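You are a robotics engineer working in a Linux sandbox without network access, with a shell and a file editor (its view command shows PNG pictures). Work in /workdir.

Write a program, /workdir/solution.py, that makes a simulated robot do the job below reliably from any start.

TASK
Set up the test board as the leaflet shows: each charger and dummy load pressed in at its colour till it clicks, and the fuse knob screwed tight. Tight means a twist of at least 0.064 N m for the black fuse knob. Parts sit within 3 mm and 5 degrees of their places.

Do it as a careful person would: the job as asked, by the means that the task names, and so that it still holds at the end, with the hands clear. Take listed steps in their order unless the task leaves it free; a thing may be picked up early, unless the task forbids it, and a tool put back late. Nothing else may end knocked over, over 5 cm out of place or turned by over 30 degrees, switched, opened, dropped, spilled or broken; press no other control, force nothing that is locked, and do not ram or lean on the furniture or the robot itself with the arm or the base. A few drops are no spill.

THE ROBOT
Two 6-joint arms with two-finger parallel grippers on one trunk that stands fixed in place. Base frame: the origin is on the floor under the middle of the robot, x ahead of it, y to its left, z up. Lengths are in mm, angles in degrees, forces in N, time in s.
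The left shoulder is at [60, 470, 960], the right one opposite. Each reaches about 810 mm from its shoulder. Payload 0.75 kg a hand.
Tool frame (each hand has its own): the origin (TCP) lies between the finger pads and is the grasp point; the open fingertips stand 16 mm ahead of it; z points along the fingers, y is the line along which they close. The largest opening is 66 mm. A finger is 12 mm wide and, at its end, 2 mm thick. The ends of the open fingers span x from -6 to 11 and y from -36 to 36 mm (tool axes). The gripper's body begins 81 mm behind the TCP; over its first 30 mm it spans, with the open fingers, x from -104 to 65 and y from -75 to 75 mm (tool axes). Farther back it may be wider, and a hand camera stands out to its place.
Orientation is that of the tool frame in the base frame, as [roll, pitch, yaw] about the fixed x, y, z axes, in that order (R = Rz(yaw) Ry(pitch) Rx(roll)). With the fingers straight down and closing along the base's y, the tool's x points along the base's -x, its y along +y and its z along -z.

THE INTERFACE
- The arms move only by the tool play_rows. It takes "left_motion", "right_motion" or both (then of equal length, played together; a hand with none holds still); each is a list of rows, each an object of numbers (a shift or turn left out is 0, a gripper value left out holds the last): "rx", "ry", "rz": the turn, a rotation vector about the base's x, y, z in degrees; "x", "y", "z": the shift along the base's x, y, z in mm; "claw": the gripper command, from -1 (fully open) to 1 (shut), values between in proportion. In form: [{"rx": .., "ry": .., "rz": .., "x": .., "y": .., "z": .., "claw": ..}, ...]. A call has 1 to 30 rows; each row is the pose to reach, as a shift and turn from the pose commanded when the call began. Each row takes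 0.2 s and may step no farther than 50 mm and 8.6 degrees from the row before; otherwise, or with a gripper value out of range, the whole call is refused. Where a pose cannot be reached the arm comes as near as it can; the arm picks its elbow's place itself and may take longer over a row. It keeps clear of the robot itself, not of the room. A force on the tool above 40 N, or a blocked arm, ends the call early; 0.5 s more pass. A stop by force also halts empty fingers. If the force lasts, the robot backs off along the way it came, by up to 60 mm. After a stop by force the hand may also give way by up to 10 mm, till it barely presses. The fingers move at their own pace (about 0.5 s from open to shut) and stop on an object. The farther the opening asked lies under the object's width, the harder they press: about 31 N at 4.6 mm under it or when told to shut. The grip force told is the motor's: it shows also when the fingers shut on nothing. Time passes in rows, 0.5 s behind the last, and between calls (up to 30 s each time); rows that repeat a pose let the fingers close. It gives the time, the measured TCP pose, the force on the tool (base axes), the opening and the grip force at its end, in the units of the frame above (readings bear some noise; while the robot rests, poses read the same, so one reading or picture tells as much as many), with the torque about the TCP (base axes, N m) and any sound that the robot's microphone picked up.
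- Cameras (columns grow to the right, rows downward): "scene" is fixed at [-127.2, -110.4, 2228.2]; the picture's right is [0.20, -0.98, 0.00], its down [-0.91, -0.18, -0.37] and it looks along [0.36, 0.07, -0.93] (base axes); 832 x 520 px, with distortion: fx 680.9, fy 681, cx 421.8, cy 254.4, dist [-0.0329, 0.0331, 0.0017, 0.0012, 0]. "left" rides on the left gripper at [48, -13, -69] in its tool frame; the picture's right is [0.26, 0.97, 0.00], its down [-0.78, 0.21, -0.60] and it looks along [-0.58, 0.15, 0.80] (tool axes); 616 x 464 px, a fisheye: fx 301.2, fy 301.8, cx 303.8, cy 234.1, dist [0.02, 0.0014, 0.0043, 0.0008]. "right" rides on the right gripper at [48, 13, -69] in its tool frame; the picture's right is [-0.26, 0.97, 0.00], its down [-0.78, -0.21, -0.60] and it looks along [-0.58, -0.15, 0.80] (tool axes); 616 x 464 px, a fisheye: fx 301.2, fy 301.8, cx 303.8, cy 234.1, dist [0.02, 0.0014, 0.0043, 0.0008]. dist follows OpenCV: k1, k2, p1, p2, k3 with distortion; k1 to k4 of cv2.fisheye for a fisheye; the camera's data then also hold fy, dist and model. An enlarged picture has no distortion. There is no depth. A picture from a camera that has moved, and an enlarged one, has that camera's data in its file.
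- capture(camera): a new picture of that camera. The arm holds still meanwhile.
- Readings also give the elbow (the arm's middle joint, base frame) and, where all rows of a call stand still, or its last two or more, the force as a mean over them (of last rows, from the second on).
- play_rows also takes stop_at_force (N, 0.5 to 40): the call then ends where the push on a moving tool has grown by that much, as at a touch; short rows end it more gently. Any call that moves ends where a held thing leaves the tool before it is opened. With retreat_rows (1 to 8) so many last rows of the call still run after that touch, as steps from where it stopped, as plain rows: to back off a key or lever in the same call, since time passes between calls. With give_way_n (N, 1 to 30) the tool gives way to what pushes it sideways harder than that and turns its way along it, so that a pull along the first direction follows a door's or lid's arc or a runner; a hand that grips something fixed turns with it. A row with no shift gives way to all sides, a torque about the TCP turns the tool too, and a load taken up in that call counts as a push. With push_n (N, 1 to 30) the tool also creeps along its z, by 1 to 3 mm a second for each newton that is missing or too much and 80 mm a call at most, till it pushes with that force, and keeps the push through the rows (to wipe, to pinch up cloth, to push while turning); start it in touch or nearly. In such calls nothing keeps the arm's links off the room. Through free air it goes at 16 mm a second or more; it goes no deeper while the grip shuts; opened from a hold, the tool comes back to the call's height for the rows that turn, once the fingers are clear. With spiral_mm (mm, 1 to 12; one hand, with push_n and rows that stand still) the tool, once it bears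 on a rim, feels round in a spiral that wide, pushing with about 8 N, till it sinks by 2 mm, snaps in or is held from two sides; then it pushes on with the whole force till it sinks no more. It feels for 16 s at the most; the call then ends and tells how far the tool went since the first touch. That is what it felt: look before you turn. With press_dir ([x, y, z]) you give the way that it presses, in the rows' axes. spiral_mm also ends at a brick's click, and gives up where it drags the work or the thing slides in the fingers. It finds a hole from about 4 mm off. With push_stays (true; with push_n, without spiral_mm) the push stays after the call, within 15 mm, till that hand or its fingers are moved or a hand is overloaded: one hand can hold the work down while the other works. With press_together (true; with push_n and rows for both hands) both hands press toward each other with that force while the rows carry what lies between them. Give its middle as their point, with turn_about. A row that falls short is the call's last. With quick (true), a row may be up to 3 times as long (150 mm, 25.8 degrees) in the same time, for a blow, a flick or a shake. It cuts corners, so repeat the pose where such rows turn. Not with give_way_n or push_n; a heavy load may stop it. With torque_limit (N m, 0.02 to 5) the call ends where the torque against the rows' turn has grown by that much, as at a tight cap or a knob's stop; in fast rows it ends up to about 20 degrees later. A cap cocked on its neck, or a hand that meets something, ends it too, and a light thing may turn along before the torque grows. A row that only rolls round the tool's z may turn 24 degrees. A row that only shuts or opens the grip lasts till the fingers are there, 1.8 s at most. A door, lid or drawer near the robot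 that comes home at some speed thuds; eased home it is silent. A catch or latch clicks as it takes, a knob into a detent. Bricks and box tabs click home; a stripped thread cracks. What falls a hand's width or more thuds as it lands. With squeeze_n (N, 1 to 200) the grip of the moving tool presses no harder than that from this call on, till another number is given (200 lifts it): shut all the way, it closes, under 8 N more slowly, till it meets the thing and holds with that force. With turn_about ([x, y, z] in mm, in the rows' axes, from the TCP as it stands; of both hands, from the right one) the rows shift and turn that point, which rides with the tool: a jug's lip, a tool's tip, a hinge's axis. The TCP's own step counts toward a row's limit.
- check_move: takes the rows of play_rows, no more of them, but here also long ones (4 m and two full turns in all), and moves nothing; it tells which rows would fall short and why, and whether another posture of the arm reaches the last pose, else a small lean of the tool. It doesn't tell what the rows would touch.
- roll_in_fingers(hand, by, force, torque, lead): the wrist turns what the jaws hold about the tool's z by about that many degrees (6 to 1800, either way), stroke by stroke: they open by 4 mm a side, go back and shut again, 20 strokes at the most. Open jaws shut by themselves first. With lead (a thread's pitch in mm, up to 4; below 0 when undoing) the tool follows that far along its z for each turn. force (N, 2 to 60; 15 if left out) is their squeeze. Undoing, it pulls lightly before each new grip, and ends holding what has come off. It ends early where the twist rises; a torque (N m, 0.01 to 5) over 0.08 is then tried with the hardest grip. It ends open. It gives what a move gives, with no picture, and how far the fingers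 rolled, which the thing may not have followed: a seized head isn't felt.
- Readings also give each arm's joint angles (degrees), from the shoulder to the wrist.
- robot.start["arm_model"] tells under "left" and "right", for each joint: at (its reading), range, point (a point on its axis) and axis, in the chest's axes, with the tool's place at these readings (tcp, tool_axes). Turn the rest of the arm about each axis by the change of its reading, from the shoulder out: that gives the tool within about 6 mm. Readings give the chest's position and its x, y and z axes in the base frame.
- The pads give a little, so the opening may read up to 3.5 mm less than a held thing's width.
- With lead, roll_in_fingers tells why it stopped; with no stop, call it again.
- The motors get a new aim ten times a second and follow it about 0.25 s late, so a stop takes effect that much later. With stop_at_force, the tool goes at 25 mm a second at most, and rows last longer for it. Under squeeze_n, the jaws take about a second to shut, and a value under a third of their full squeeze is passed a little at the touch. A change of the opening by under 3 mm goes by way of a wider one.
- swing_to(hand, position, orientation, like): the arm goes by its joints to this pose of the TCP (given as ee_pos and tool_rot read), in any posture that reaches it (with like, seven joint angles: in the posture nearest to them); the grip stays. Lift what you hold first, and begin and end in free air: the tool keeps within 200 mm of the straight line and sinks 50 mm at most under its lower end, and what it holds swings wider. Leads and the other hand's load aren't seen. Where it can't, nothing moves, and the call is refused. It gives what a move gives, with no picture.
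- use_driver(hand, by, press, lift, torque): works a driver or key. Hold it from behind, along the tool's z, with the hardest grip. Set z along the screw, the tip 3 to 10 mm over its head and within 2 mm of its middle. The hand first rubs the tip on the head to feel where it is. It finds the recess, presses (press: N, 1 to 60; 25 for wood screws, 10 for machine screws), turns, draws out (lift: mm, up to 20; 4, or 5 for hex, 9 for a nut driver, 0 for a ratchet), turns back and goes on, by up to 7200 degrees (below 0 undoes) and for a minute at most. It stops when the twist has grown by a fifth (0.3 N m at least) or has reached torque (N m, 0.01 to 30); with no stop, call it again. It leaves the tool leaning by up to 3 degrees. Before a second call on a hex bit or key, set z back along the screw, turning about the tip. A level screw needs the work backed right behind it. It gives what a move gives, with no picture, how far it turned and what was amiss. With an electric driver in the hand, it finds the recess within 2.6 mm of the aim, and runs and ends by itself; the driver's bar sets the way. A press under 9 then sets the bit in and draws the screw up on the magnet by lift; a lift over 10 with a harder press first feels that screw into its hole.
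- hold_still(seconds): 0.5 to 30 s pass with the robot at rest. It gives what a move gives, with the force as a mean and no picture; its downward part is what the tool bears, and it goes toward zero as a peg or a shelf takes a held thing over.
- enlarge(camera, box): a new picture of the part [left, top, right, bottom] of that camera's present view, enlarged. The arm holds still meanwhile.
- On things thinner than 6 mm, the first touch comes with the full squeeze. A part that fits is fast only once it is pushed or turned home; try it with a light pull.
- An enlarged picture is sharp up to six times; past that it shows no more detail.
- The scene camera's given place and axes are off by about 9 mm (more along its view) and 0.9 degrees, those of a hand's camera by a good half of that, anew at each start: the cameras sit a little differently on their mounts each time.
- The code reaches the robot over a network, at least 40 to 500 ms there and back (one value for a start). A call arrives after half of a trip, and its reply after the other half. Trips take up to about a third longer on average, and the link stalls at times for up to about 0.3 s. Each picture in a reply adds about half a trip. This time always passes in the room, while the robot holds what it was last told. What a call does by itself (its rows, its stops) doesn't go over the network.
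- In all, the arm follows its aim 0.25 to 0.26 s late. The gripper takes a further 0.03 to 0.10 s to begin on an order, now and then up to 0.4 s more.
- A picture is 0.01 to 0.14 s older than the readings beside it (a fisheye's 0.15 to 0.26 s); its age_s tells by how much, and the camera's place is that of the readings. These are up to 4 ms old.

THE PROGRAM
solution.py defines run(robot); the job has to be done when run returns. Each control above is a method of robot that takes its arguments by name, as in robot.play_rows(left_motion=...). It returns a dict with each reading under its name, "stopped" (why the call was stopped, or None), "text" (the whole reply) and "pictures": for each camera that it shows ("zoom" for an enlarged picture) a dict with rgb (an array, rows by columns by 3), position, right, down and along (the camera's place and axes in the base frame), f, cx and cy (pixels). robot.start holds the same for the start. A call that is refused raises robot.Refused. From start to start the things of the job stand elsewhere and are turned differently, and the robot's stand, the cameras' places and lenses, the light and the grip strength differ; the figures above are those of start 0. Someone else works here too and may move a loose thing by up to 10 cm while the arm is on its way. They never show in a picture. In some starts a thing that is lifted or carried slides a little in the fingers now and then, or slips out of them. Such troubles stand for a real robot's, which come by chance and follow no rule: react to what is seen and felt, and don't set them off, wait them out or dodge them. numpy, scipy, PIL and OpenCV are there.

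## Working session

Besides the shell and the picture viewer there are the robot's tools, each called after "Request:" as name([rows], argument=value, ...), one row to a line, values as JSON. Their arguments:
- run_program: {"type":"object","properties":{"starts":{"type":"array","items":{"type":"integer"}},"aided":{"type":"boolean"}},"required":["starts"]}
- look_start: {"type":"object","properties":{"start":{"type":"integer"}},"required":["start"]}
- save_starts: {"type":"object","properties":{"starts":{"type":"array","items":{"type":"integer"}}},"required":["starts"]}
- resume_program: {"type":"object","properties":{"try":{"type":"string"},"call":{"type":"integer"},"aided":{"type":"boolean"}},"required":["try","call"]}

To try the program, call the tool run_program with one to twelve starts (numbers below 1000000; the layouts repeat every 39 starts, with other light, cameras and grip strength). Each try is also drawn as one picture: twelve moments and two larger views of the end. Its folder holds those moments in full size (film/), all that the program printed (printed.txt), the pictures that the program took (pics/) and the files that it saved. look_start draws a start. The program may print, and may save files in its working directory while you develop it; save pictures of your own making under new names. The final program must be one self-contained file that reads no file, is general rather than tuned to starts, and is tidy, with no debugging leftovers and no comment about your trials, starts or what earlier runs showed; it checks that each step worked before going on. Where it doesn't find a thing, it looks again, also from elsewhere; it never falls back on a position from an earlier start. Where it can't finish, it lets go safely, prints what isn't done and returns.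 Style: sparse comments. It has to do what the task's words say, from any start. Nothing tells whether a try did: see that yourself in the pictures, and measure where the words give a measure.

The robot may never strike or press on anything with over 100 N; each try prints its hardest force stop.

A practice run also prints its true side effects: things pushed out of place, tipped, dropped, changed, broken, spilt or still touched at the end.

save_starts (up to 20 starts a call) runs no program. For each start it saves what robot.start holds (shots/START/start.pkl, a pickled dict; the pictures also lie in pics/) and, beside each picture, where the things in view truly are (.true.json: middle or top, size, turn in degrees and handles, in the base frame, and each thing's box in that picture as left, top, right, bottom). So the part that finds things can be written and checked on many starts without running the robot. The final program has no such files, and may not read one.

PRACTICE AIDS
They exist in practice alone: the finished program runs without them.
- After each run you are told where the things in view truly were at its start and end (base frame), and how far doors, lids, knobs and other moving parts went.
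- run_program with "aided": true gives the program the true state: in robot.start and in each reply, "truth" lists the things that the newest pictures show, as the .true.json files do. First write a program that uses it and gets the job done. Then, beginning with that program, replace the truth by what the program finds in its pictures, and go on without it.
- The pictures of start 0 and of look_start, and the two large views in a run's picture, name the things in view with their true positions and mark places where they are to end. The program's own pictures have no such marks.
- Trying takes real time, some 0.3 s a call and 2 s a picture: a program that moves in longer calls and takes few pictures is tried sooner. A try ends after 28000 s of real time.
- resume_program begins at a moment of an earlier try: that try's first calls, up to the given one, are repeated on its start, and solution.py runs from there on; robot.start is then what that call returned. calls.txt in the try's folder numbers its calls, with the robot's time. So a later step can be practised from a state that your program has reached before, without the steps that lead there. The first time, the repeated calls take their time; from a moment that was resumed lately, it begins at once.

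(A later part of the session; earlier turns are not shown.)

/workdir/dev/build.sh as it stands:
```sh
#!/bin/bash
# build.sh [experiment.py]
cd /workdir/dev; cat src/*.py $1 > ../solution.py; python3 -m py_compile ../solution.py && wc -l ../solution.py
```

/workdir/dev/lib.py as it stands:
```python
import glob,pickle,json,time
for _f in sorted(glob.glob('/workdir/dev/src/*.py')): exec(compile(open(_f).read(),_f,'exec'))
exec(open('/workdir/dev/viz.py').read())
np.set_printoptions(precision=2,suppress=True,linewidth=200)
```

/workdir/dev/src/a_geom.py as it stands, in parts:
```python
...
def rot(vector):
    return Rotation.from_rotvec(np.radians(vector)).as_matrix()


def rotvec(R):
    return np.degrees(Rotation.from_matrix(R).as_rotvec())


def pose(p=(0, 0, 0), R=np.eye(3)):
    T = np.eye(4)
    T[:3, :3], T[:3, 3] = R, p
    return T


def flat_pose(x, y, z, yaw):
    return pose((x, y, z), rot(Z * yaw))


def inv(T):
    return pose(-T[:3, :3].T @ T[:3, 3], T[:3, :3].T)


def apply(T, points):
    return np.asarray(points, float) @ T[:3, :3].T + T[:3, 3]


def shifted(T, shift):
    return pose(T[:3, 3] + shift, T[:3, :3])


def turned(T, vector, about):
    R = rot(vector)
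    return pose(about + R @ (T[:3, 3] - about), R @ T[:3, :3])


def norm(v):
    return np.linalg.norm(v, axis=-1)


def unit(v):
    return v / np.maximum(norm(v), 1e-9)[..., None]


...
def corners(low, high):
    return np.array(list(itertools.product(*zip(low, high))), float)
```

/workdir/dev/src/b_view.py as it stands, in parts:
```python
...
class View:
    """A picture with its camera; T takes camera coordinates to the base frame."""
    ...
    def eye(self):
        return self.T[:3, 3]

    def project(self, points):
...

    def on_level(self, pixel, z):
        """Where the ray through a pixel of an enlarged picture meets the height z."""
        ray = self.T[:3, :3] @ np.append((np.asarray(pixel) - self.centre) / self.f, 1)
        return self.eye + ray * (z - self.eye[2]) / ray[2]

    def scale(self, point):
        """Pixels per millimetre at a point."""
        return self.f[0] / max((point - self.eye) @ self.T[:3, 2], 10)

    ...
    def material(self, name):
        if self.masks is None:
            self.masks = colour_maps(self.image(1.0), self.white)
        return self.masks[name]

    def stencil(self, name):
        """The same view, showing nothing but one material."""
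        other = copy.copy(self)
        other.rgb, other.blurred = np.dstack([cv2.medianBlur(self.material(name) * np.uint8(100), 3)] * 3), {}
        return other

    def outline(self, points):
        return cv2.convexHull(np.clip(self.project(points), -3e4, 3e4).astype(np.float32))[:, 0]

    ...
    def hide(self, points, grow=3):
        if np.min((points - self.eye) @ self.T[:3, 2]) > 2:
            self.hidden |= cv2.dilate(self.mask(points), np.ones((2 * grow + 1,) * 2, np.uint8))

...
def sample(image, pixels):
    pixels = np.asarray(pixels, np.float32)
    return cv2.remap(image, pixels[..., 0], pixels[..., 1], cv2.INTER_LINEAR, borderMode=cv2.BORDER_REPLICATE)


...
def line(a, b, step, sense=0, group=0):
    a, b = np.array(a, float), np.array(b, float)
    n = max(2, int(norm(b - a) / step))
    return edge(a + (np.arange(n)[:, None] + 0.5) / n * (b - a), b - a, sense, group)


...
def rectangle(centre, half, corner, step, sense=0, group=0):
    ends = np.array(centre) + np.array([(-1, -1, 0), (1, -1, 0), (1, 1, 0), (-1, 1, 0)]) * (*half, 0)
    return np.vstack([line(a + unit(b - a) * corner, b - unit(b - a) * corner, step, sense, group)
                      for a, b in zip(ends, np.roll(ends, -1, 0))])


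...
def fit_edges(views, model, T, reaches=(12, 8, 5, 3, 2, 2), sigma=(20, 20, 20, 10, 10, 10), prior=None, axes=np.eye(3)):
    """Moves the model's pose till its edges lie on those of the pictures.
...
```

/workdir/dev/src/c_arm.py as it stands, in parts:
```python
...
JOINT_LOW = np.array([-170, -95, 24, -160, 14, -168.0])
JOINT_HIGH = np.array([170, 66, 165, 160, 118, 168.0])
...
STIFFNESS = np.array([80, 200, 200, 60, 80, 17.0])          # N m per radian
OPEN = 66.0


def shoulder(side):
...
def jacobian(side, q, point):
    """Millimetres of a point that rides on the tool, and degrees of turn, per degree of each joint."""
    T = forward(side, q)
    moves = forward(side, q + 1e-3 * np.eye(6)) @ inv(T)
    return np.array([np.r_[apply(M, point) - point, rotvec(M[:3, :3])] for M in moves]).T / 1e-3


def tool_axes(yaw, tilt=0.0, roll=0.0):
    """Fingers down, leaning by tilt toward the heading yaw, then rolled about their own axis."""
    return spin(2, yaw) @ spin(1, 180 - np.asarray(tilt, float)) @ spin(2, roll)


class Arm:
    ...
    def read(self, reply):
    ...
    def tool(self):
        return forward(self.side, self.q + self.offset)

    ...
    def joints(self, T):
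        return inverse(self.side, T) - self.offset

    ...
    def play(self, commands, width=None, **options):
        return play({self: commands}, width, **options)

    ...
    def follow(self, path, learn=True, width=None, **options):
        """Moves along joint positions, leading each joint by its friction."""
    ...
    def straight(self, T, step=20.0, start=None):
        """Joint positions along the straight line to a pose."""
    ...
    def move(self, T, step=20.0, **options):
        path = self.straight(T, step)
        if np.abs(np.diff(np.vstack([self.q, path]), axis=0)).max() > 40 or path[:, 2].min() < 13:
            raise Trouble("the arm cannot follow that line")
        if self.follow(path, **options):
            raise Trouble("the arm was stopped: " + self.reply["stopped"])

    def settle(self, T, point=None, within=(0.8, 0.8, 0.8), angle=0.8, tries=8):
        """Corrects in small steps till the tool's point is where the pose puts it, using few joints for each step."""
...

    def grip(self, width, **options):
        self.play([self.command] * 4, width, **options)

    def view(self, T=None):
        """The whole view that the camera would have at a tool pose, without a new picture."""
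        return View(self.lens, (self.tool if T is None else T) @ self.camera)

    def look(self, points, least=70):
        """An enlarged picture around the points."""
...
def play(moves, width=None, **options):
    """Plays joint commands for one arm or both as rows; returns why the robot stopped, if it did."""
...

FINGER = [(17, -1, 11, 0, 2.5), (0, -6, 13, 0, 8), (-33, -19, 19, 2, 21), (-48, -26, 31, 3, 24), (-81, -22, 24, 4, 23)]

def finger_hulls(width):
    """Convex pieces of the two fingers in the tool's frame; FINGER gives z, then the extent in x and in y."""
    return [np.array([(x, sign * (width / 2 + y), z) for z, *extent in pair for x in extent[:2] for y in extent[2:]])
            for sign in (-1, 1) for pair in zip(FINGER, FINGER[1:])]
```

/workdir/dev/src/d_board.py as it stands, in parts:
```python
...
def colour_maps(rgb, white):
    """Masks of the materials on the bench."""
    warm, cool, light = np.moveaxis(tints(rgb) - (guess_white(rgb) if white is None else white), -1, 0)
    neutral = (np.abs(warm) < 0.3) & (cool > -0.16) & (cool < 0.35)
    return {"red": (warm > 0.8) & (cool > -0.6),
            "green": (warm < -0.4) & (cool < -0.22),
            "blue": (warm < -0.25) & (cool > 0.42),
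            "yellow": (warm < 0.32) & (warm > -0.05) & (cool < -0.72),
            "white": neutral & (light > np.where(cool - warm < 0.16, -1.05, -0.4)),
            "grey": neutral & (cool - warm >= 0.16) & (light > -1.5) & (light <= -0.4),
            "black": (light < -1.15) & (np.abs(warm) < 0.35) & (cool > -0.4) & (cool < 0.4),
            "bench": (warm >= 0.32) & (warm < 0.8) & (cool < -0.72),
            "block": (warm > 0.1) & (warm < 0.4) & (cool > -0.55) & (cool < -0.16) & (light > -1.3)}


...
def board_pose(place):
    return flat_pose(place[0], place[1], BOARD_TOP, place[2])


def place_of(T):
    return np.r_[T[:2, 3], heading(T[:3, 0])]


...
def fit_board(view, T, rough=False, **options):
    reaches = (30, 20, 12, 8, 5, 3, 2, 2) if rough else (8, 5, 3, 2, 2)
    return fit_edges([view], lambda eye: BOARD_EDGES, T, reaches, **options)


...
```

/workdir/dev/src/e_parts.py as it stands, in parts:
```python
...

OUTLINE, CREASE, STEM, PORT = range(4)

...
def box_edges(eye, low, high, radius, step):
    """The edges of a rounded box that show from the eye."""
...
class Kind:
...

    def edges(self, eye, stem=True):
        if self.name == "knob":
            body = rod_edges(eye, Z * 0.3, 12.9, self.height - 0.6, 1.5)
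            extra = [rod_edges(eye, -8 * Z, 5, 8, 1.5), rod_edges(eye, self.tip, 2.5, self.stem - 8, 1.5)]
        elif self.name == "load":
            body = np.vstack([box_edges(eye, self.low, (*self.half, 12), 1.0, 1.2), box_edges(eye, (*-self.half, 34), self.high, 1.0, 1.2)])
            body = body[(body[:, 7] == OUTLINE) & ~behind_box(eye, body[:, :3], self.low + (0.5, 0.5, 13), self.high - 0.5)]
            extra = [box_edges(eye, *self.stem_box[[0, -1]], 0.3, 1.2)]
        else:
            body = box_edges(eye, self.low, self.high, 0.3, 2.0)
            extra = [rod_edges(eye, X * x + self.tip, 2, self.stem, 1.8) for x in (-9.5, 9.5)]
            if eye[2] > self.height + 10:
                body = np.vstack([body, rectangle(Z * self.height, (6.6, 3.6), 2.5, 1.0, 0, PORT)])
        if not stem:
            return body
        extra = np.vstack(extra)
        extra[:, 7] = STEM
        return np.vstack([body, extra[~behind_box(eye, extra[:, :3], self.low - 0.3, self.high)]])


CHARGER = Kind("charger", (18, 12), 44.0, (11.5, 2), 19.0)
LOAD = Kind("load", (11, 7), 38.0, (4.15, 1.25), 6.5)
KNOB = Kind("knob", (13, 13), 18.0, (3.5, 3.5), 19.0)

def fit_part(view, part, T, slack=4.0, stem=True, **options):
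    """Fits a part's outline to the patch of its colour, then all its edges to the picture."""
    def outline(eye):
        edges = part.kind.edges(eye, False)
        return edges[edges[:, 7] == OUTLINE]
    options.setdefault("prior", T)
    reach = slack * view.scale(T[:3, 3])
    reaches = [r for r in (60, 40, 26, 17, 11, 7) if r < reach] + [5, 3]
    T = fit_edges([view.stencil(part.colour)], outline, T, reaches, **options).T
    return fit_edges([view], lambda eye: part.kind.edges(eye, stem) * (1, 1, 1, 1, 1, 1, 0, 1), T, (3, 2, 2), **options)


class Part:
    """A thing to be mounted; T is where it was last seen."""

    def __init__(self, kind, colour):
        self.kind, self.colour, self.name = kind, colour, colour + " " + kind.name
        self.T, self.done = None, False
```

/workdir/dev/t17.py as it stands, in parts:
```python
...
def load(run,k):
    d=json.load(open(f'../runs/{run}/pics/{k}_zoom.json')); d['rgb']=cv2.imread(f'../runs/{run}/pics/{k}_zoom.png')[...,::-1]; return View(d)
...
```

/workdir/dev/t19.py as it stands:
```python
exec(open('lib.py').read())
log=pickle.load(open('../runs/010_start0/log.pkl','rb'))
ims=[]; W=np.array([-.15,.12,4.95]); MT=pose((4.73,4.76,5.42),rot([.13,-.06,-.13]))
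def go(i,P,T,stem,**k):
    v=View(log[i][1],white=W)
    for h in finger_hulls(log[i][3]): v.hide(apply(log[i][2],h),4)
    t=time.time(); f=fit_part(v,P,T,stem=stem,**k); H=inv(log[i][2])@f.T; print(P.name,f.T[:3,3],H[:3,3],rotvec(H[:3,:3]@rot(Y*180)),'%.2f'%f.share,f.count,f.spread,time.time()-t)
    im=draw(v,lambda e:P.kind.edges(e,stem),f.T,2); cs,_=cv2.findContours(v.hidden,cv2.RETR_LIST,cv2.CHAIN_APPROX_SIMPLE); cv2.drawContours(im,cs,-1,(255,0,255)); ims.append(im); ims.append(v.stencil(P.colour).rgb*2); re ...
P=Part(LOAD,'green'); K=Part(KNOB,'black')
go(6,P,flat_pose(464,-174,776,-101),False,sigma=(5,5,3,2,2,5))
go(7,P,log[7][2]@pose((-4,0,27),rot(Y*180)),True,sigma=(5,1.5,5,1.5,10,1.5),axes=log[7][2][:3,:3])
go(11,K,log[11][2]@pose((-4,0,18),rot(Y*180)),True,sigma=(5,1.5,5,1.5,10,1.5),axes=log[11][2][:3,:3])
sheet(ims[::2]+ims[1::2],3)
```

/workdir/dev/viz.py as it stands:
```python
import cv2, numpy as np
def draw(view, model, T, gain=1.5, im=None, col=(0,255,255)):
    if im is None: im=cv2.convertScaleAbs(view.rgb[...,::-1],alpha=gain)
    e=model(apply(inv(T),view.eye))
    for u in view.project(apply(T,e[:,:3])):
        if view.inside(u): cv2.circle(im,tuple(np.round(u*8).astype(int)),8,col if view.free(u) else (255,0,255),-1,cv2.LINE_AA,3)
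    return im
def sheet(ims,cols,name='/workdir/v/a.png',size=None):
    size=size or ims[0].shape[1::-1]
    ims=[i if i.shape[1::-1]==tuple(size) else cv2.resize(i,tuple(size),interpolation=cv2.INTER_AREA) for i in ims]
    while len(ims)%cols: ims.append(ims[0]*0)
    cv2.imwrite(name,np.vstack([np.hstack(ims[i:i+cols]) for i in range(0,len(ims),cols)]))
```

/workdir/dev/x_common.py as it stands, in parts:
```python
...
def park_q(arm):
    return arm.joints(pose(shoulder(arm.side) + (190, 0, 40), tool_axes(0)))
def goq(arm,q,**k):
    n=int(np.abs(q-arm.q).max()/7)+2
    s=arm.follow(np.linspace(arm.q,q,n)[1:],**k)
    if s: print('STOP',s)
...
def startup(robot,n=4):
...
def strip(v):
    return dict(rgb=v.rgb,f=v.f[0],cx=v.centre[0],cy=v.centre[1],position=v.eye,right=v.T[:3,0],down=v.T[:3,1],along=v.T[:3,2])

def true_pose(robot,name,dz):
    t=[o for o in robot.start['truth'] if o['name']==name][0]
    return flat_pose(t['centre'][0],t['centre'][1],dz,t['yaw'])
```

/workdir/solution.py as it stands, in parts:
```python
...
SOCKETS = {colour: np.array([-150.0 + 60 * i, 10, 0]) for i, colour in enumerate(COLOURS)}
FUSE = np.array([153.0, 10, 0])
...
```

View /workdir/v/a.png

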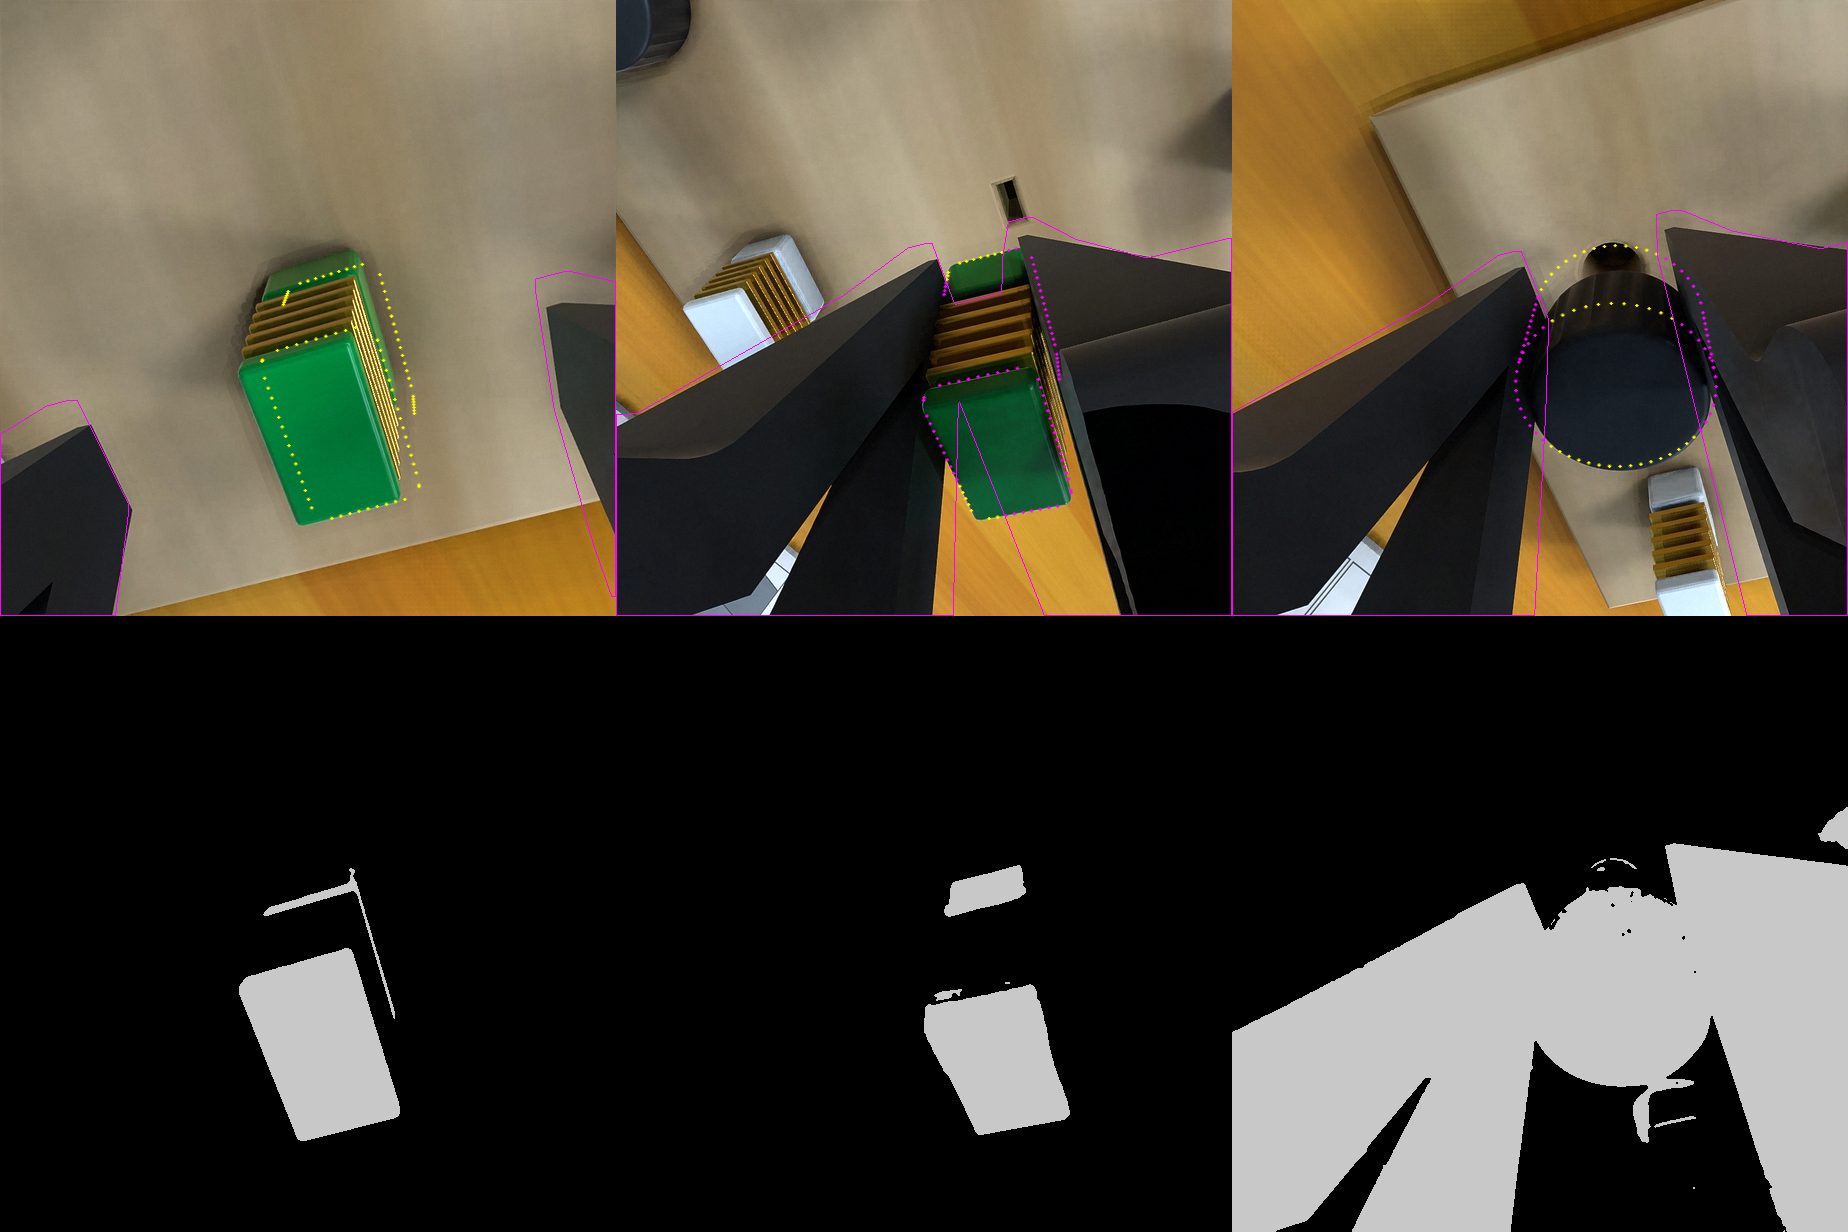

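```bash
cd /workdir/dev; python3 - <<'E'
s=open('src/e_parts.py').read()
a=s.index("def fit_part"); b=s.index("class Part")
s=s[:a]+'''def painted(view, kind, T, origin, size, k):
    """The coloured surface of a part, drawn k times as large as in the view."""
    canvas = np.zeros((size, size), np.uint8)
    layers = [(kind.body, 1)]
    if kind is LOAD:
        layers = [(corners((*-kind.half, a), (*kind.half, b)), ink) for a, b, ink in ((0, 12, 1), (14, 34, 0), (34, 38, 1))]
        layers = layers if apply(inv(T), view.eye)[2] > 20 else layers[::-1]
    for points, ink in layers:
        cv2.fillConvexPoly(canvas, np.round((view.outline(apply(T, points)) - origin) * k * 8).astype(np.int32), ink, shift=3)
    return canvas


def align(view, part, guesses, span, level=True):
    """Slides each guessed pose over the patch of the part's colour; returns (score, pose), best first."""
    kind, found = part.kind, []
    anchor = apply(guesses[0], kind.middle)
    k, half = 1.3 / view.scale(anchor), int(1.3 * norm(kind.high - kind.middle)) + 10
    corner = view.project(anchor) - (half + int(1.3 * span)) / k
    evidence = (2 * view.material(part.colour).astype(np.float32) - 1) * (view.hidden == 0)
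    window = cv2.warpAffine(cv2.GaussianBlur(evidence, (0, 0), max(0.5 / k, 0.3)), np.c_[k * np.eye(2), -k * corner],
                            (2 * (half + int(1.3 * span)),) * 2)
    for T in guesses:
        middle = apply(T, kind.middle)
        inner = painted(view, kind, T, view.project(middle) - half / k, 2 * half, k)
        ring = cv2.dilate(inner, np.ones((9, 9), np.uint8)) - inner
        template = inner / max(inner.sum(), 1) * 0.6 - ring / max(ring.sum(), 1) * 0.4
        _, score, _, best = cv2.minMaxLoc(cv2.matchTemplate(window, template.astype(np.float32), cv2.TM_CCORR))
        ray = view.ray(corner + (np.array(best) + half) / k)
        normal = Z if level else ray
        found.append((score, shifted(T, view.eye + ray * ((middle - view.eye) @ normal) / (ray @ normal) - middle)))
    return sorted(found, key=lambda item: -item[0])


def fit_part(view, part, T, stem=True, **options):
    """Fits a part's outline to the patch of its colour, then all its edges to the picture."""
    def outline(eye):
        edges = part.kind.edges(eye, False)
        return edges[edges[:, 7] == OUTLINE]
    options.setdefault("prior", T)
    reaches = [r for r in (26, 17, 11, 7) if r < 3 * view.scale(T[:3, 3])] + [5, 3]
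    T = fit_edges([view.stencil(part.colour)], outline, T, reaches, **options).T
    return fit_edges([view], lambda eye: part.kind.edges(eye, stem) * (1, 1, 1, 1, 1, 1, 0, 1), T, (5, 3, 2, 2), **options)


'''+s[b:]
open('src/e_parts.py','w').write(s)
s=open('src/b_view.py').read()
a=s.index("    def on_level"); b=s.index("    def scale")
s=s[:a]+'''    def ray(self, pixel):
        """The direction of a pixel of an enlarged picture."""
        return unit(self.T[:3, :3] @ np.append((np.asarray(pixel) - self.centre) / self.f, 1))

    def on_level(self, pixel, z):
        ray = self.ray(pixel)
        return self.eye + ray * (z - self.eye[2]) / ray[2]

'''+s[b:]
open('src/b_view.py','w').write(s)
s=open('src/d_board.py').read()
s=s.replace('"green": (warm < -0.4) & (cool < -0.22)','"green": (warm < -0.12) & (cool < -0.25)')
open('src/d_board.py','w').write(s)
s=open('src/c_arm.py').read()
s=s.replace("FINGER = [(17, -1, 11, 0, 2.5), (0, -6, 13, 0, 8), (-33, -19, 19, 2, 21), (-48, -26, 31, 3, 24), (-81, -22, 24, 4, 23)]","FINGER = [(16.5, -1, 11, 0, 2.5), (-33, -18, 18, 3, 20), (-48, -25, 30, 5, 23), (-81, -22, 24, 6, 23)]")
open('src/c_arm.py','w').write(s)
s=open('t19.py').read()
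s=s.replace("    for h in finger_hulls(log[i][3]): v.hide(apply(log[i][2],h),4)\n","    sc,T=align(v,P,[T],10,not stem)[0]; print(sc)\n").replace("im=draw(","[v.hide(apply(log[i][2],h),0) for h in finger_hulls(log[i][3])]; im=draw(")
s=s.replace("sheet(ims[::2]+ims[1::2],3)","sheet(ims[::2],3)")
open('t19.py','w').write(s)
E
python3 t19.py
```

```text
0.7800865769386292
green load [ 469.5  -173.37  775.32] [-7.28 -4.01 73.3 ] [ -0.28  -0.5  178.82] 0.97 87 [0.06 0.09 0.25 0.14 0.11 0.23] 0.13602423667907715
0.7293739914894104
green load [ 464.57 -173.95  838.06] [-6.2   0.58 24.53] [ 0.05 -1.18  0.57] 0.64 58 [0.12 0.1  0.17 0.16 0.19 0.31] 0.12196874618530273
0.5165715217590332
black knob [ 511.38 -253.1   806.69] [-8.03 -0.06 17.94] [ 0.51 -0.5   0.  ] 0.67 64 [0.1  0.11 0.15 0.41 0.48 1.5 ] 0.10181617736816406
```

View /workdir/v/a.png

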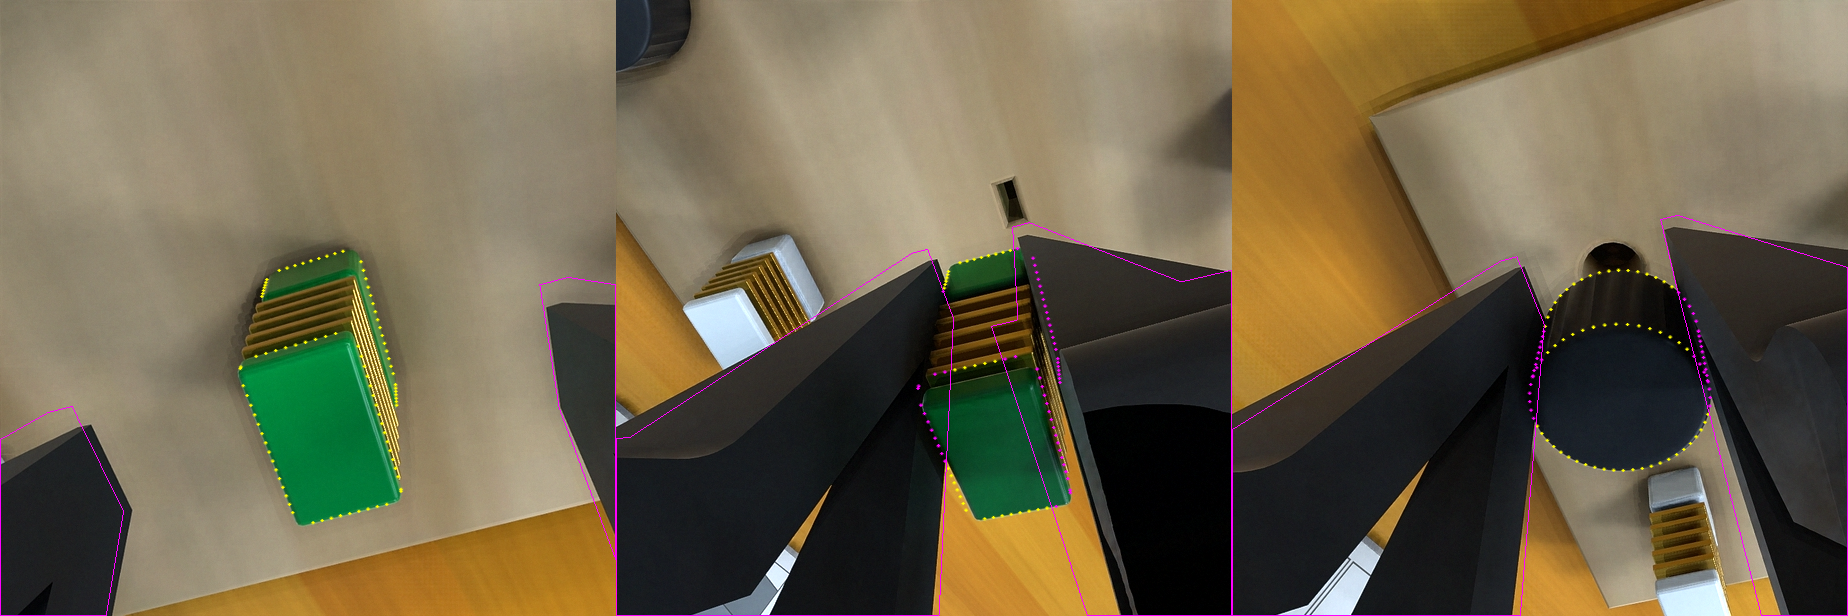

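```bash
cd /workdir/dev; cat > t20.py <<'E'
exec(open('lib.py').read())
log=pickle.load(open('../runs/010_start0/log.pkl','rb')); W=np.array([-.15,.12,4.95]); P=Part(LOAD,'green'); ims=[]
def face(v,T,axis,val,name):
    a,z=np.meshgrid(np.arange(-14,14,.07),np.arange(42,-9,-.07)); pts=np.stack([a,0*a+val,z] if axis==1 else [0*a+val,a,z],-1)
    im=cv2.convertScaleAbs(sample(v.rgb,v.project(apply(T,pts)))[...,::-1],alpha=2.2)
    for k in range(-8,42,2): cv2.line(im,(0,int((42-k)/.07)),(25,int((42-k)/.07)),(0,0,255)); cv2.putText(im,str(k),(27,int((42-k)/.07)+4),0,.4,(255,255,255))
    for k in range(-13,14): cv2.line(im,(int((k+14)/.07),0),(int((k+14)/.07),25 if abs(k) in(7,11) else 10),(0,0,255))
    ims.append(im)
v=View(log[6][1],white=W); T=fit_part(v,P,align(v,P,[flat_pose(464,-174,776,-101)],10)[0][1],False,sigma=(5,5,3,2,2,5)).T; e=apply(inv(T),v.eye); face(v,T,0,11*np.sign(e[0]),'')
for i in (8,9):
    v=View(log[i][1],white=W); T=fit_part(v,P,log[i][2]@pose((-6.5,0,25.5),rot(Y*180)),True,sigma=(3,3,3,1,1,1)).T; e=apply(inv(T),v.eye); print(e,(inv(log[i][2])@T)[:3,3])
    face(v,T,*((1,7*np.sign(e[1])) if i==8 else (0,11*np.sign(e[0]))),'')
v=View(log[7][1],white=W); T=log[7][2]@pose((-6.5,0,25.5),rot(Y*180)); face(v,T,0,-11,'')
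sheet(ims,4)
E
python3 t20.py
```

```text
[ -8.68 190.87  -0.47] [-7.37 -1.15 24.25]
[-197.54   -2.67   -0.27] [-8.96  0.58 23.83]
```

View /workdir/v/a.png

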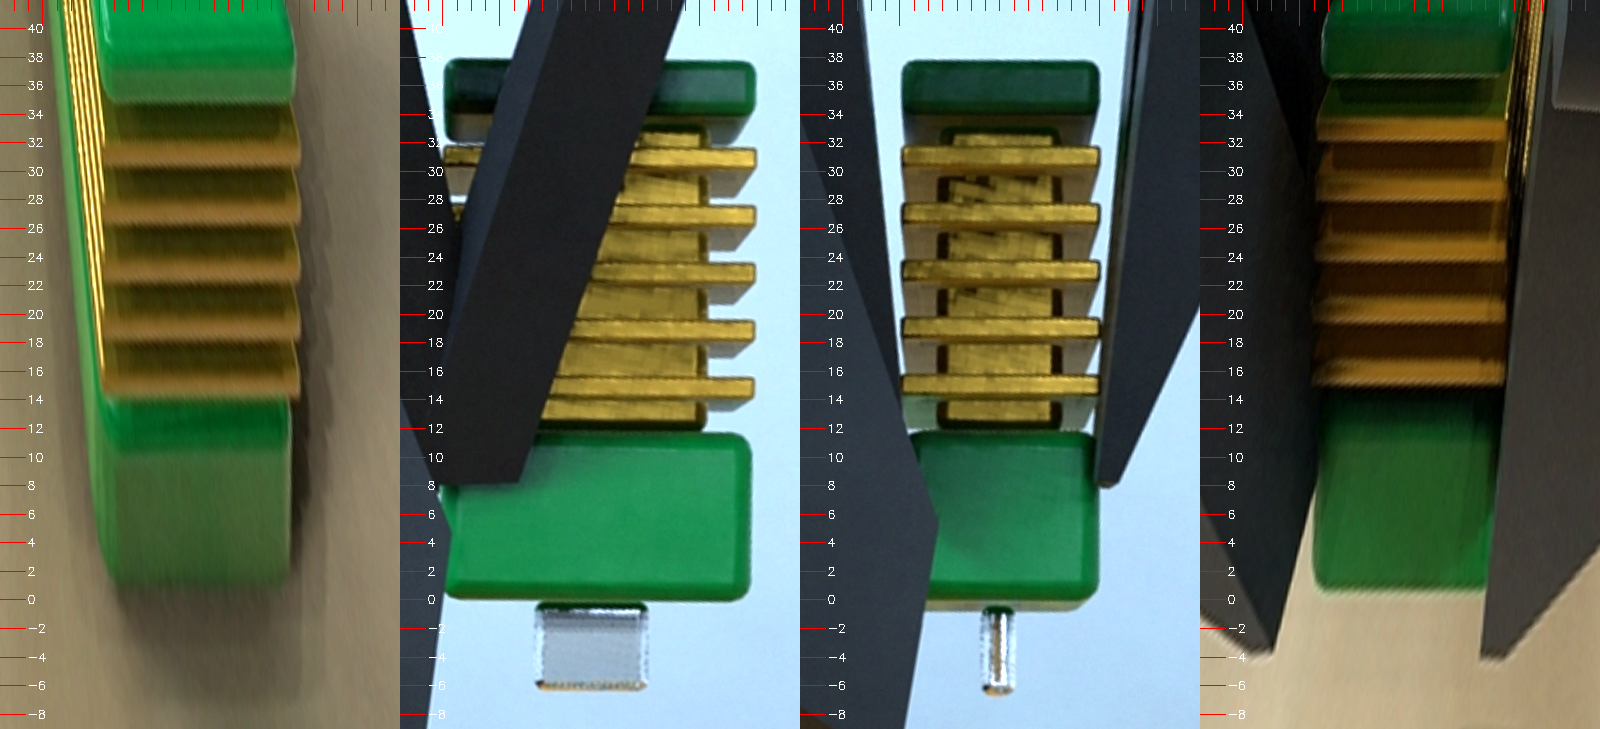

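```bash
cd /workdir/dev; python3 - <<'E'
s=open('src/e_parts.py').read()
s=s.replace("OUTLINE, CREASE, STEM, PORT = range(4)","OUTLINE, CREASE, STEM, PORT, FIN = range(5)")
s=s.replace("box_edges(eye, self.low, (*self.half, 12), 1.0, 1.2), box_edges(eye, (*-self.half, 34), self.high, 1.0, 1.2)","box_edges(eye, self.low, (*self.half, 12), 1.2, 1.0), box_edges(eye, (*-self.half, 34), self.high, 1.0, 1.0)")
s=s.replace("            extra = [box_edges(eye, *self.stem_box","""            body = np.vstack([body, self.fins(eye)])
            extra = [box_edges(eye, *self.stem_box""")
s=s.replace("    def edges(self, eye, stem=True):",'''    def fins(self, eye):
        """The rims of a load's cooling fins, which are brighter than the gaps between them."""
        rims = np.vstack([rectangle(Z * (z + 0.7 * up), self.half, 1.5, 3.0, -up, FIN) for z in range(15, 32, 4) for up in (-1, 1)][1:])
        return rims[(unit(eye - rims[:, :3]) * np.cross(rims[:, 3:6], Z)).sum(1) > 0.3]

    def edges(self, eye, stem=True):''')
a=s.index("def fit_part"); b=s.index("class Part")
s=s[:a]+'''def fit_part(view, part, T, stem=True, **options):
    """Fits a part's outline to the patch of its colour, then all its edges to the picture."""
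    def outline(eye):
        edges = part.kind.edges(eye, False)
        return edges[edges[:, 7] == OUTLINE]

    def everything(eye):
        edges = part.kind.edges(eye, stem)
        edges[:, 6] *= edges[:, 7] == FIN
        return edges
    options.setdefault("prior", T)
    reaches = [r for r in (26, 17, 11, 7) if r < 2.5 * view.scale(T[:3, 3])]
    T = fit_edges([view.stencil(part.colour)], outline, T, reaches + [5], **options).T
    return fit_edges([view], everything, T, reaches[-2:] + [5, 3, 2, 2], **options)


def fit_held(view, part, tool, held):
    """The pose of a part between the fingers, which may have slid or swung about their closing line."""
    view = view.unhidden()
    T, pad, y = tool @ held, apply(tool, PAD), tool[:3, 1]
    ranked = align(view, part, [shifted(turned(T, y * swing, pad), tool[:3, 2] * slide)
                                for swing in (0, -8, 8, -16, 16, -26, 26) for slide in (0, -4, 4)], 10, False)
    options = dict(sigma=(6, 1, 6, 1, 12, 1), axes=tool[:3, :3], prior=T)
    fits = [fit_part(view, part, guess, **options) for guess in [T] + [guess for _, guess in ranked[:4]]]
    return max(fits, key=lambda fit: fit.count * fit.share), ranked[0][0]


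'''+s[b:]
open('src/e_parts.py','w').write(s)
s=open('src/b_view.py').read()
s=s.replace("    def outline(self, points):",'''    def unhidden(self):
        other = copy.copy(self)
        other.hidden = np.zeros_like(self.hidden)
        return other

    def outline(self, points):''')
open('src/b_view.py','w').write(s)
s=open('src/c_arm.py').read()
s=s.replace("OPEN = 66.0\n","OPEN = 66.0\nPAD = np.array([4.0, 0, 9])                                 # middle of the pads' touch, in the tool's frame\n")
open('src/c_arm.py','w').write(s)
E
cat > t21.py <<'E'
exec(open('lib.py').read())
log=pickle.load(open('../runs/010_start0/log.pkl','rb')); W=np.array([-.15,.12,4.95]); P=Part(LOAD,'green')
for x,z in((-4,27),(-8,23),(0,25),(-6,30)):
    v=View(log[7][1],white=W); t=time.time(); f,sc=fit_held(v,P,log[7][2],pose((x,0,z),rot(Y*180))); H=inv(log[7][2])@f.T; print(H[:3,3],rotvec(H[:3,:3]@rot(Y*180)),f.share,f.count,sc,time.time()-t)
E
python3 t21.py
```

```text
[-6.54 -1.14 26.37] [2.22 2.44 0.14] 0.9111111111111111 123 0.7979906797409058 0.6874270439147949
[-6.54 -1.14 26.37] [2.22 2.44 0.14] 0.9111111111111111 123 0.790374219417572 0.6437432765960693
[-6.54 -1.14 26.37] [2.23 2.45 0.15] 0.9111111111111111 123 0.7153916358947754 0.6597316265106201
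[-6.54 -1.14 26.38] [2.22 2.44 0.15] 0.9111111111111111 123 0.8165207505226135 0.6619915962219238
```

```bash
cd /workdir/dev; python3 - <<'E'
s=open('src/c_arm.py').read()
s=s.replace("PAD = np.array([4.0, 0, 9]) ","PAD = np.array([4.0, 0, 11])")
s=s.replace("    def grip(self",'''    def strain(self, force, point, q=None):
        """How far the joints' commands must lead for a point of the tool to push with that force."""
        q = (self.q if q is None else q) + self.offset
        return np.degrees(np.degrees(jacobian(self.side, q, point)[:3]).T @ force / 1000 / STIFFNESS)

    def grip(self''')
open('src/c_arm.py','w').write(s)
s=open('src/e_parts.py').read()
s=s.replace("sigma=(6, 1, 6, 1, 12, 1)","sigma=(6, 1.5, 6, 2, 12, 2)")
open('src/e_parts.py','w').write(s)
E
cat >> x_common.py <<'E'
def grasp(c,theta,flip,h):
    z=rot(c*theta)@-Z; y=c*flip; R=np.array([np.cross(y,z),y,z]).T
    return inv(pose(Z*h-R@PAD,R))
def best(arm,Ts):
    q=arm.joints(np.array(Ts)); m=np.minimum(q-JOINT_LOW,JOINT_HIGH-q).min(1)-np.abs(q[:,5])*.01; print('joints',q[m.argmax()]); return int(m.argmax())
def pick(a,P,T,G,w,log,stem):
    g=G[best(a,[T@inv(g) for g in G])]; A=T@inv(g); pre=shifted(A,-A[:3,2]*45)
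    goq(a,a.joints(shifted(pre,Z*80)),width=w); a.move(pre)
    v=a.look(apply(T,corners(P.kind.low-15,P.kind.high+15))); f=fit_part(v,P,align(v,P,[T],15)[0][1],stem,sigma=(5,5,3,2,2,5)); print('seen',f.T[:3,3],f.share,f.count)
    log.append(('pick',P.name,strip(v),a.tool,f.T))
    A=f.T@inv(g); a.move(shifted(A,-A[:3,2]*18),10); a.settle(shifted(A,-A[:3,2]*18),within=(1.5,1.5,2),angle=1.5); a.move(A,6); print(a.settle(A,within=(1,1,1),angle=1.5))
    held=inv(a.tool)@f.T; a.grip(0); print('width',a.width); a.move(shifted(a.tool,Z*30),6); a.move(shifted(a.tool,Z*70))
    return held
def inhand(a,P,held,log):
    v=a.look(apply(a.tool@held,corners(P.kind.low-12,P.kind.high+12))); f,sc=fit_held(v,P,a.tool,held); H=inv(a.tool)@f.T
    print('held',H[:3,3],'moved',H[:3,3]-held[:3,3],rotvec(H[:3,:3]@held[:3,:3].T),f.share,f.count,sc); log.append(('held',P.name,strip(v),a.tool,f.T)); return H
def insert(a,P,held,S,refit,log,fmax=34):
    Ss=[S,S@pose(R=rot(Z*180))]; k=best(a,[s@inv(held) for s in Ss]); S=Ss[k]; K=P.kind
    up=lambda d:shifted(S,Z*(K.stem+d))@inv(held)
    goq(a,a.joints(up(80))); a.move(up(25)); held=inhand(a,P,held,log); S2=refit(a,S,held)@(pose(R=rot(Z*180*k))); print('seat moved',S2[:3,3]-S[:3,3]); S=S2
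    a.move(up(3),6); print(a.settle(up(2),apply(held,K.tip),within=(.4,.4,1.2),angle=1.2))
    def say(tag):
        e=inv(S)@a.tool@held; print(tag,apply(e,K.tip)-K.tip,rotvec(e[:3,:3]),'F',a.force,'lag',a.command-a.q,a.reply['stopped'],a.sounds,a.width); a.sounds=[]
        log.append(('f',a.side,a.q,a.command,a.force,a.torque))
    say('above')
    a.follow(a.straight(up(-K.stem),3),learn=False); say('down'); base=a.command.copy(); pt=apply(S,K.middle)
    for f in range(4,fmax,4):
        s=a.play([base+a.strain(-Z*f,pt)]*3); t=a.reply['text']; say(f)
        if s or 'click' in t: print([l for l in t.splitlines() if not l.startswith(('left_','right_','chest'))]); break
    a.play([a.q+a.lag]*3); say('eased')
    a.grip(a.width+14); say('open'); a.move(shifted(a.tool,-a.tool[:3,2]*45),10); a.move(shifted(a.tool,Z*60))
    return S
E
cat > e7.py <<'E'
def run(robot):
    arms,place=startup(robot,3); L,R=arms; log=[]; B=board_pose(place)
    def on_board(c):
        def refit(a,S,held):
            v=a.look(apply(B,c+corners((-70,-55,0),(70,55,0)))); v.hide(apply(a.tool@held,CHARGER.hull),5); f=fit_board(v,B,True,sigma=(5,5,3,1,1,2)); print('board',place_of(f.T),f.T[2,3],f.share,f.count,f.spread); log.append(('board','',strip(v),a.tool,f.T)); return f.T@pose(c)
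        return refit
    try:
        P=Part(CHARGER,'green'); held=pick(L,P,true_pose(robot,'green charger',776),[grasp(Y,0,f,28) for f in(1,-1)],45,log,False)
        S=insert(L,P,held,B@pose(SOCKETS['green']),on_board(SOCKETS['green']),log)
        W=Part(CHARGER,'white'); T=true_pose(robot,'white charger',762)@pose(R=rot(X*-90))@pose(-Z*12.5)
        goq(L,L.joints(pose((330,490,900),tool_axes(0)))); v=L.look(apply(T,CHARGER.hull*2))
        fs=[fit_part(v,W,align(v,W,[t],20)[0][1],True,sigma=(5,5,3,2,2,5)) for t in (T,turned(T,Z*180,apply(T,Z*12.5)))]; print([f.share for f in fs]); T=max(fs,key=lambda f:f.share).T
        th=45*np.sign(T[2,1])*-1; G=[grasp(X,th,f,24) for f in (1,-1)]; print([(T@inv(g))[:3,2] for g in G])
        held=pick(L,W,T,G,56,log,True)
        insert(L,W,held,B@pose(SOCKETS['white']),on_board(SOCKETS['white']),log); goq(L,park_q(L))
        Q=Part(LOAD,'green'); held=pick(R,Q,true_pose(robot,'green dummy load',776),[grasp(Y,0,f,22) for f in(1,-1)],35,log,False)
        def on_charger(a,S0,held):
            C=B@pose(SOCKETS['green']); v=a.look(apply(C,corners(CHARGER.low-15,CHARGER.high+15))); v.hide(apply(a.tool@held,LOAD.hull),3); f=fit_part(v,P,align(v,P,[C],8)[0][1],False,sigma=(3,3,3,1,1,2)); print('charger',f.T[:3,3],f.share,f.count,f.spread); log.append(('pick',P.name,strip(v),a.tool,f.T)); return f.T@pose(Z*44)
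        insert(R,Q,held,B@pose(SOCKETS['green']+Z*44),on_charger,log)
        N=Part(KNOB,'black'); T=true_pose(robot,'black fuse knob',776); held=pick(R,N,T,[pose((0,0,20.5),rot(Y*180)@rot(Z*a)) for a in (0,90,180,270)],45,log,False)
        insert(R,N,held,B@pose(FUSE),on_board(FUSE),log,6)
    finally:
        pickle.dump((log,[(a.offset,a.mount,a.white) for a in arms],place),open('log.pkl','wb'))
E
./build.sh "x_common.py e7.py"
```

```text
907 ../solution.py
```

Request:
run_program(starts=[0], aided=true)

```text
start 0: the program crashed; ended at 167 s after 72 calls; force stops 1, the hardest at 47 N; side effects: none; picture: runs/011_start0/film.png
truly, at the start (base frame, mm): test board middle [406.0, 100.0, 772.0], turned -117.0 degrees; red charger middle [460.0, 366.0, 788.0], turned -90.0 degrees; red dummy load middle [387.0, -234.0, 792.0], turned -101.0 degrees; white charger middle [356.0, 508.0, 762.0], turned 87.0 degrees; white dummy load middle [529.0, -191.0, 792.0], turned -101.0 degrees; blue charger middle [622.0, 448.0, 762.0], turned 88.0 degrees; blue dummy load middle [399.0, -167.0, 792.0], turned -101.0 degrees; yellow charger middle [462.0, 521.0, 762.0], turned 148.0 degrees; yellow dummy load middle [452.0, -246.0, 792.0], turned -101.0 degrees; green charger middle [394.0, 366.0, 788.0], turned -90.0 degrees; green dummy load middle [464.0, -179.0, 792.0], turned -101.0 degrees; black fuse knob middle [517.0, -258.0, 775.0], turned -101.0 degrees; charger block middle [460.0, 400.0, 763.0], turned -90.0 degrees; free end of the full spare tape roll middle [274.0, 790.0, 984.0], turned to 0.0 degrees (shut -10.0, open 178.0); packing tape roll middle [535.0, 604.0, 774.0], turned -77.0 degrees; full spare tape roll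 middle [260.0, 850.0, 984.0], turned -90.0 degrees
truly, at the end (base frame, mm): test board middle [406.0, 100.0, 772.0], turned -117.0 degrees; red charger middle [459.0, 366.0, 788.0], turned -90.0 degrees; red dummy load middle [387.0, -234.0, 792.0], turned -101.0 degrees; white charger middle [356.0, 508.0, 762.0], turned 87.0 degrees; white dummy load middle [529.0, -191.0, 792.0], turned -101.0 degrees; blue charger middle [622.0, 448.0, 762.0], turned 88.0 degrees; blue dummy load middle [399.0, -167.0, 792.0], turned -101.0 degrees; yellow charger middle [462.0, 521.0, 762.0], turned 148.0 degrees; yellow dummy load middle [452.0, -246.0, 792.0], turned -101.0 degrees; green charger middle [374.0, 16.0, 808.0], turned -117.0 degrees; green dummy load middle [464.0, -179.0, 792.0], turned -101.0 degrees; black fuse knob middle [517.0, -258.0, 775.0], turned -101.0 degrees; charger block middle [458.0, 399.0, 763.0], turned -90.0 degrees; packing tape roll middle [535.0, 604.0, 774.0], turned -77.0 degrees; small flat box lid middle [713.0, 531.0, 784.0], turned to -0.0 degrees (shut 0.0, open 170.0); small flat box middle [717.0, 531.0, 767.0], turned -90.0 degrees
truly, parts that move: free end of the full spare tape roll turns from -10 (shut) to 178 (open) degrees: 0 at the start, 0 to 0 on the way, 0 at the end; gashed adapter box lid turns from 0 (shut) to 170 (open) degrees: -0 at the start, -0 to -0 on the way, -0 at the end; flat adapter box lid turns from 0 (shut) to 170 (open) degrees: -0 at the start, -0 to -0 on the way, -0 at the end; small flat box lid turns from 0 (shut) to 170 (open) degrees: -0 at the start, -0 to -0 on the way, -0 at the end
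01 -0.02] None [] 23.0
down [-0.31  0.13  5.26] [ 0.26 -0.21 -0.07] F [-0.1  0.8  7.3] lag [-0.   -0.11  0.36  0.03 -0.04 -0.16] None [] 23.0
4 [-0.33  0.23  3.75] [ 0.36 -0.21 -0.06] F [ 4.6 -6.4 11.1] lag [ 0.02  0.49  0.45 -0.03  0.33 -0.12] None [] 23.0
8 [-0.3   0.26 -0.54] [ 0.27 -0.2  -0.05] F [ 3.5 -6.  11.1] lag [-0.    0.71  0.72  0.    0.72 -0.15] None ['heard: snap'] 23.0
12 [-0.25  0.18 -0.64] [ 0.27 -0.21 -0.15] F [-2.2  2.7 16. ] lag [ 0.    1.35  1.01 -0.    0.75 -0.24] None [] 23.0
16 [-0.27  0.32 -0.75] [ 0.37 -0.1  -0.15] F [ 5.8 -8.6 22.9] lag [ 0.06  1.99  1.31 -0.16  0.82 -0.15] None [] 23.0
20 [-0.17  0.32 -0.75] [ 0.37 -0.2  -0.15] F [ 4.1 -7.4 26.2] lag [ 0.03  2.66  1.57 -0.08  0.91 -0.2 ] None [] 23.0
24 [-0.04  0.28 -0.85] [ 0.37 -0.2  -0.15] F [-0.6  0.  29.4] lag [ 0.04  3.28  1.9  -0.09  0.93 -0.19] None [] 23.0
28 [-0.15  0.27 -1.05] [ 0.37 -0.1  -0.05] F [ 1.5 -0.7 34.1] lag [ 0.07  3.85  2.31 -0.19  0.87 -0.03] None [] 23.0
32 [-0.06  0.6  -3.16] [ 0.47 -0.2  -0.04] F [ 7.6 -9.8 35.4] lag [ 0.05  4.4   2.38 -0.17  1.34 -0.06] None [] 23.0
eased [-0.56  0.56 -3.06] [ 0.57 -0.2  -0.04] F [ 5.9 -7.8 -1.3] lag [ 0.04 -1.31 -0.04 -0.08  0.42 -0.02] None [] 23.0
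open [-0.93 -0.03 -2.96] [ 0.57 -0.1  -0.04] F [-1.3  2.1 -0.1] lag [ 0.08 -1.19 -0.25 -0.18  0.46  0.05] None [] 36.9
[0.7218934911242604, 0.8656716417910447]
[array([-0.7 ,  0.03, -0.71]), array([-0.7 ,  0.03, -0.71])]
joints [ 3.4  44.78 92.92  6.6  85.72  4.94]
seen [336.58 516.28 760.75] 0.5786163522012578 92
Traceback (most recent call last):
  File "solution.py", line 898, in run
    held=pick(L,W,T,G,56,log,True)
  File "solution.py", line 863, in pick
    A=f.T@inv(g); a.move(shifted(A,-A[:3,2]*18),10); a.settle(shifted(A,-A[:3,2]*18),within=(1.5,1.5,2),angle=1.5); a.move(A,6); print(a.settle(A,within=(1,1,1),angle=1.5))
                                                                                                                    ~~~~~~^^^^^
  File "solution.py", line 428, in move
    raise Trouble("the arm was stopped: " + self.reply["stopped"])
<run_path>.Trouble: the arm was stopped: stopped in row 3 (left hand): the force on the tool passed its limit at 47 N (the readings are from after the stop); the commanded pose is now the measured one
```

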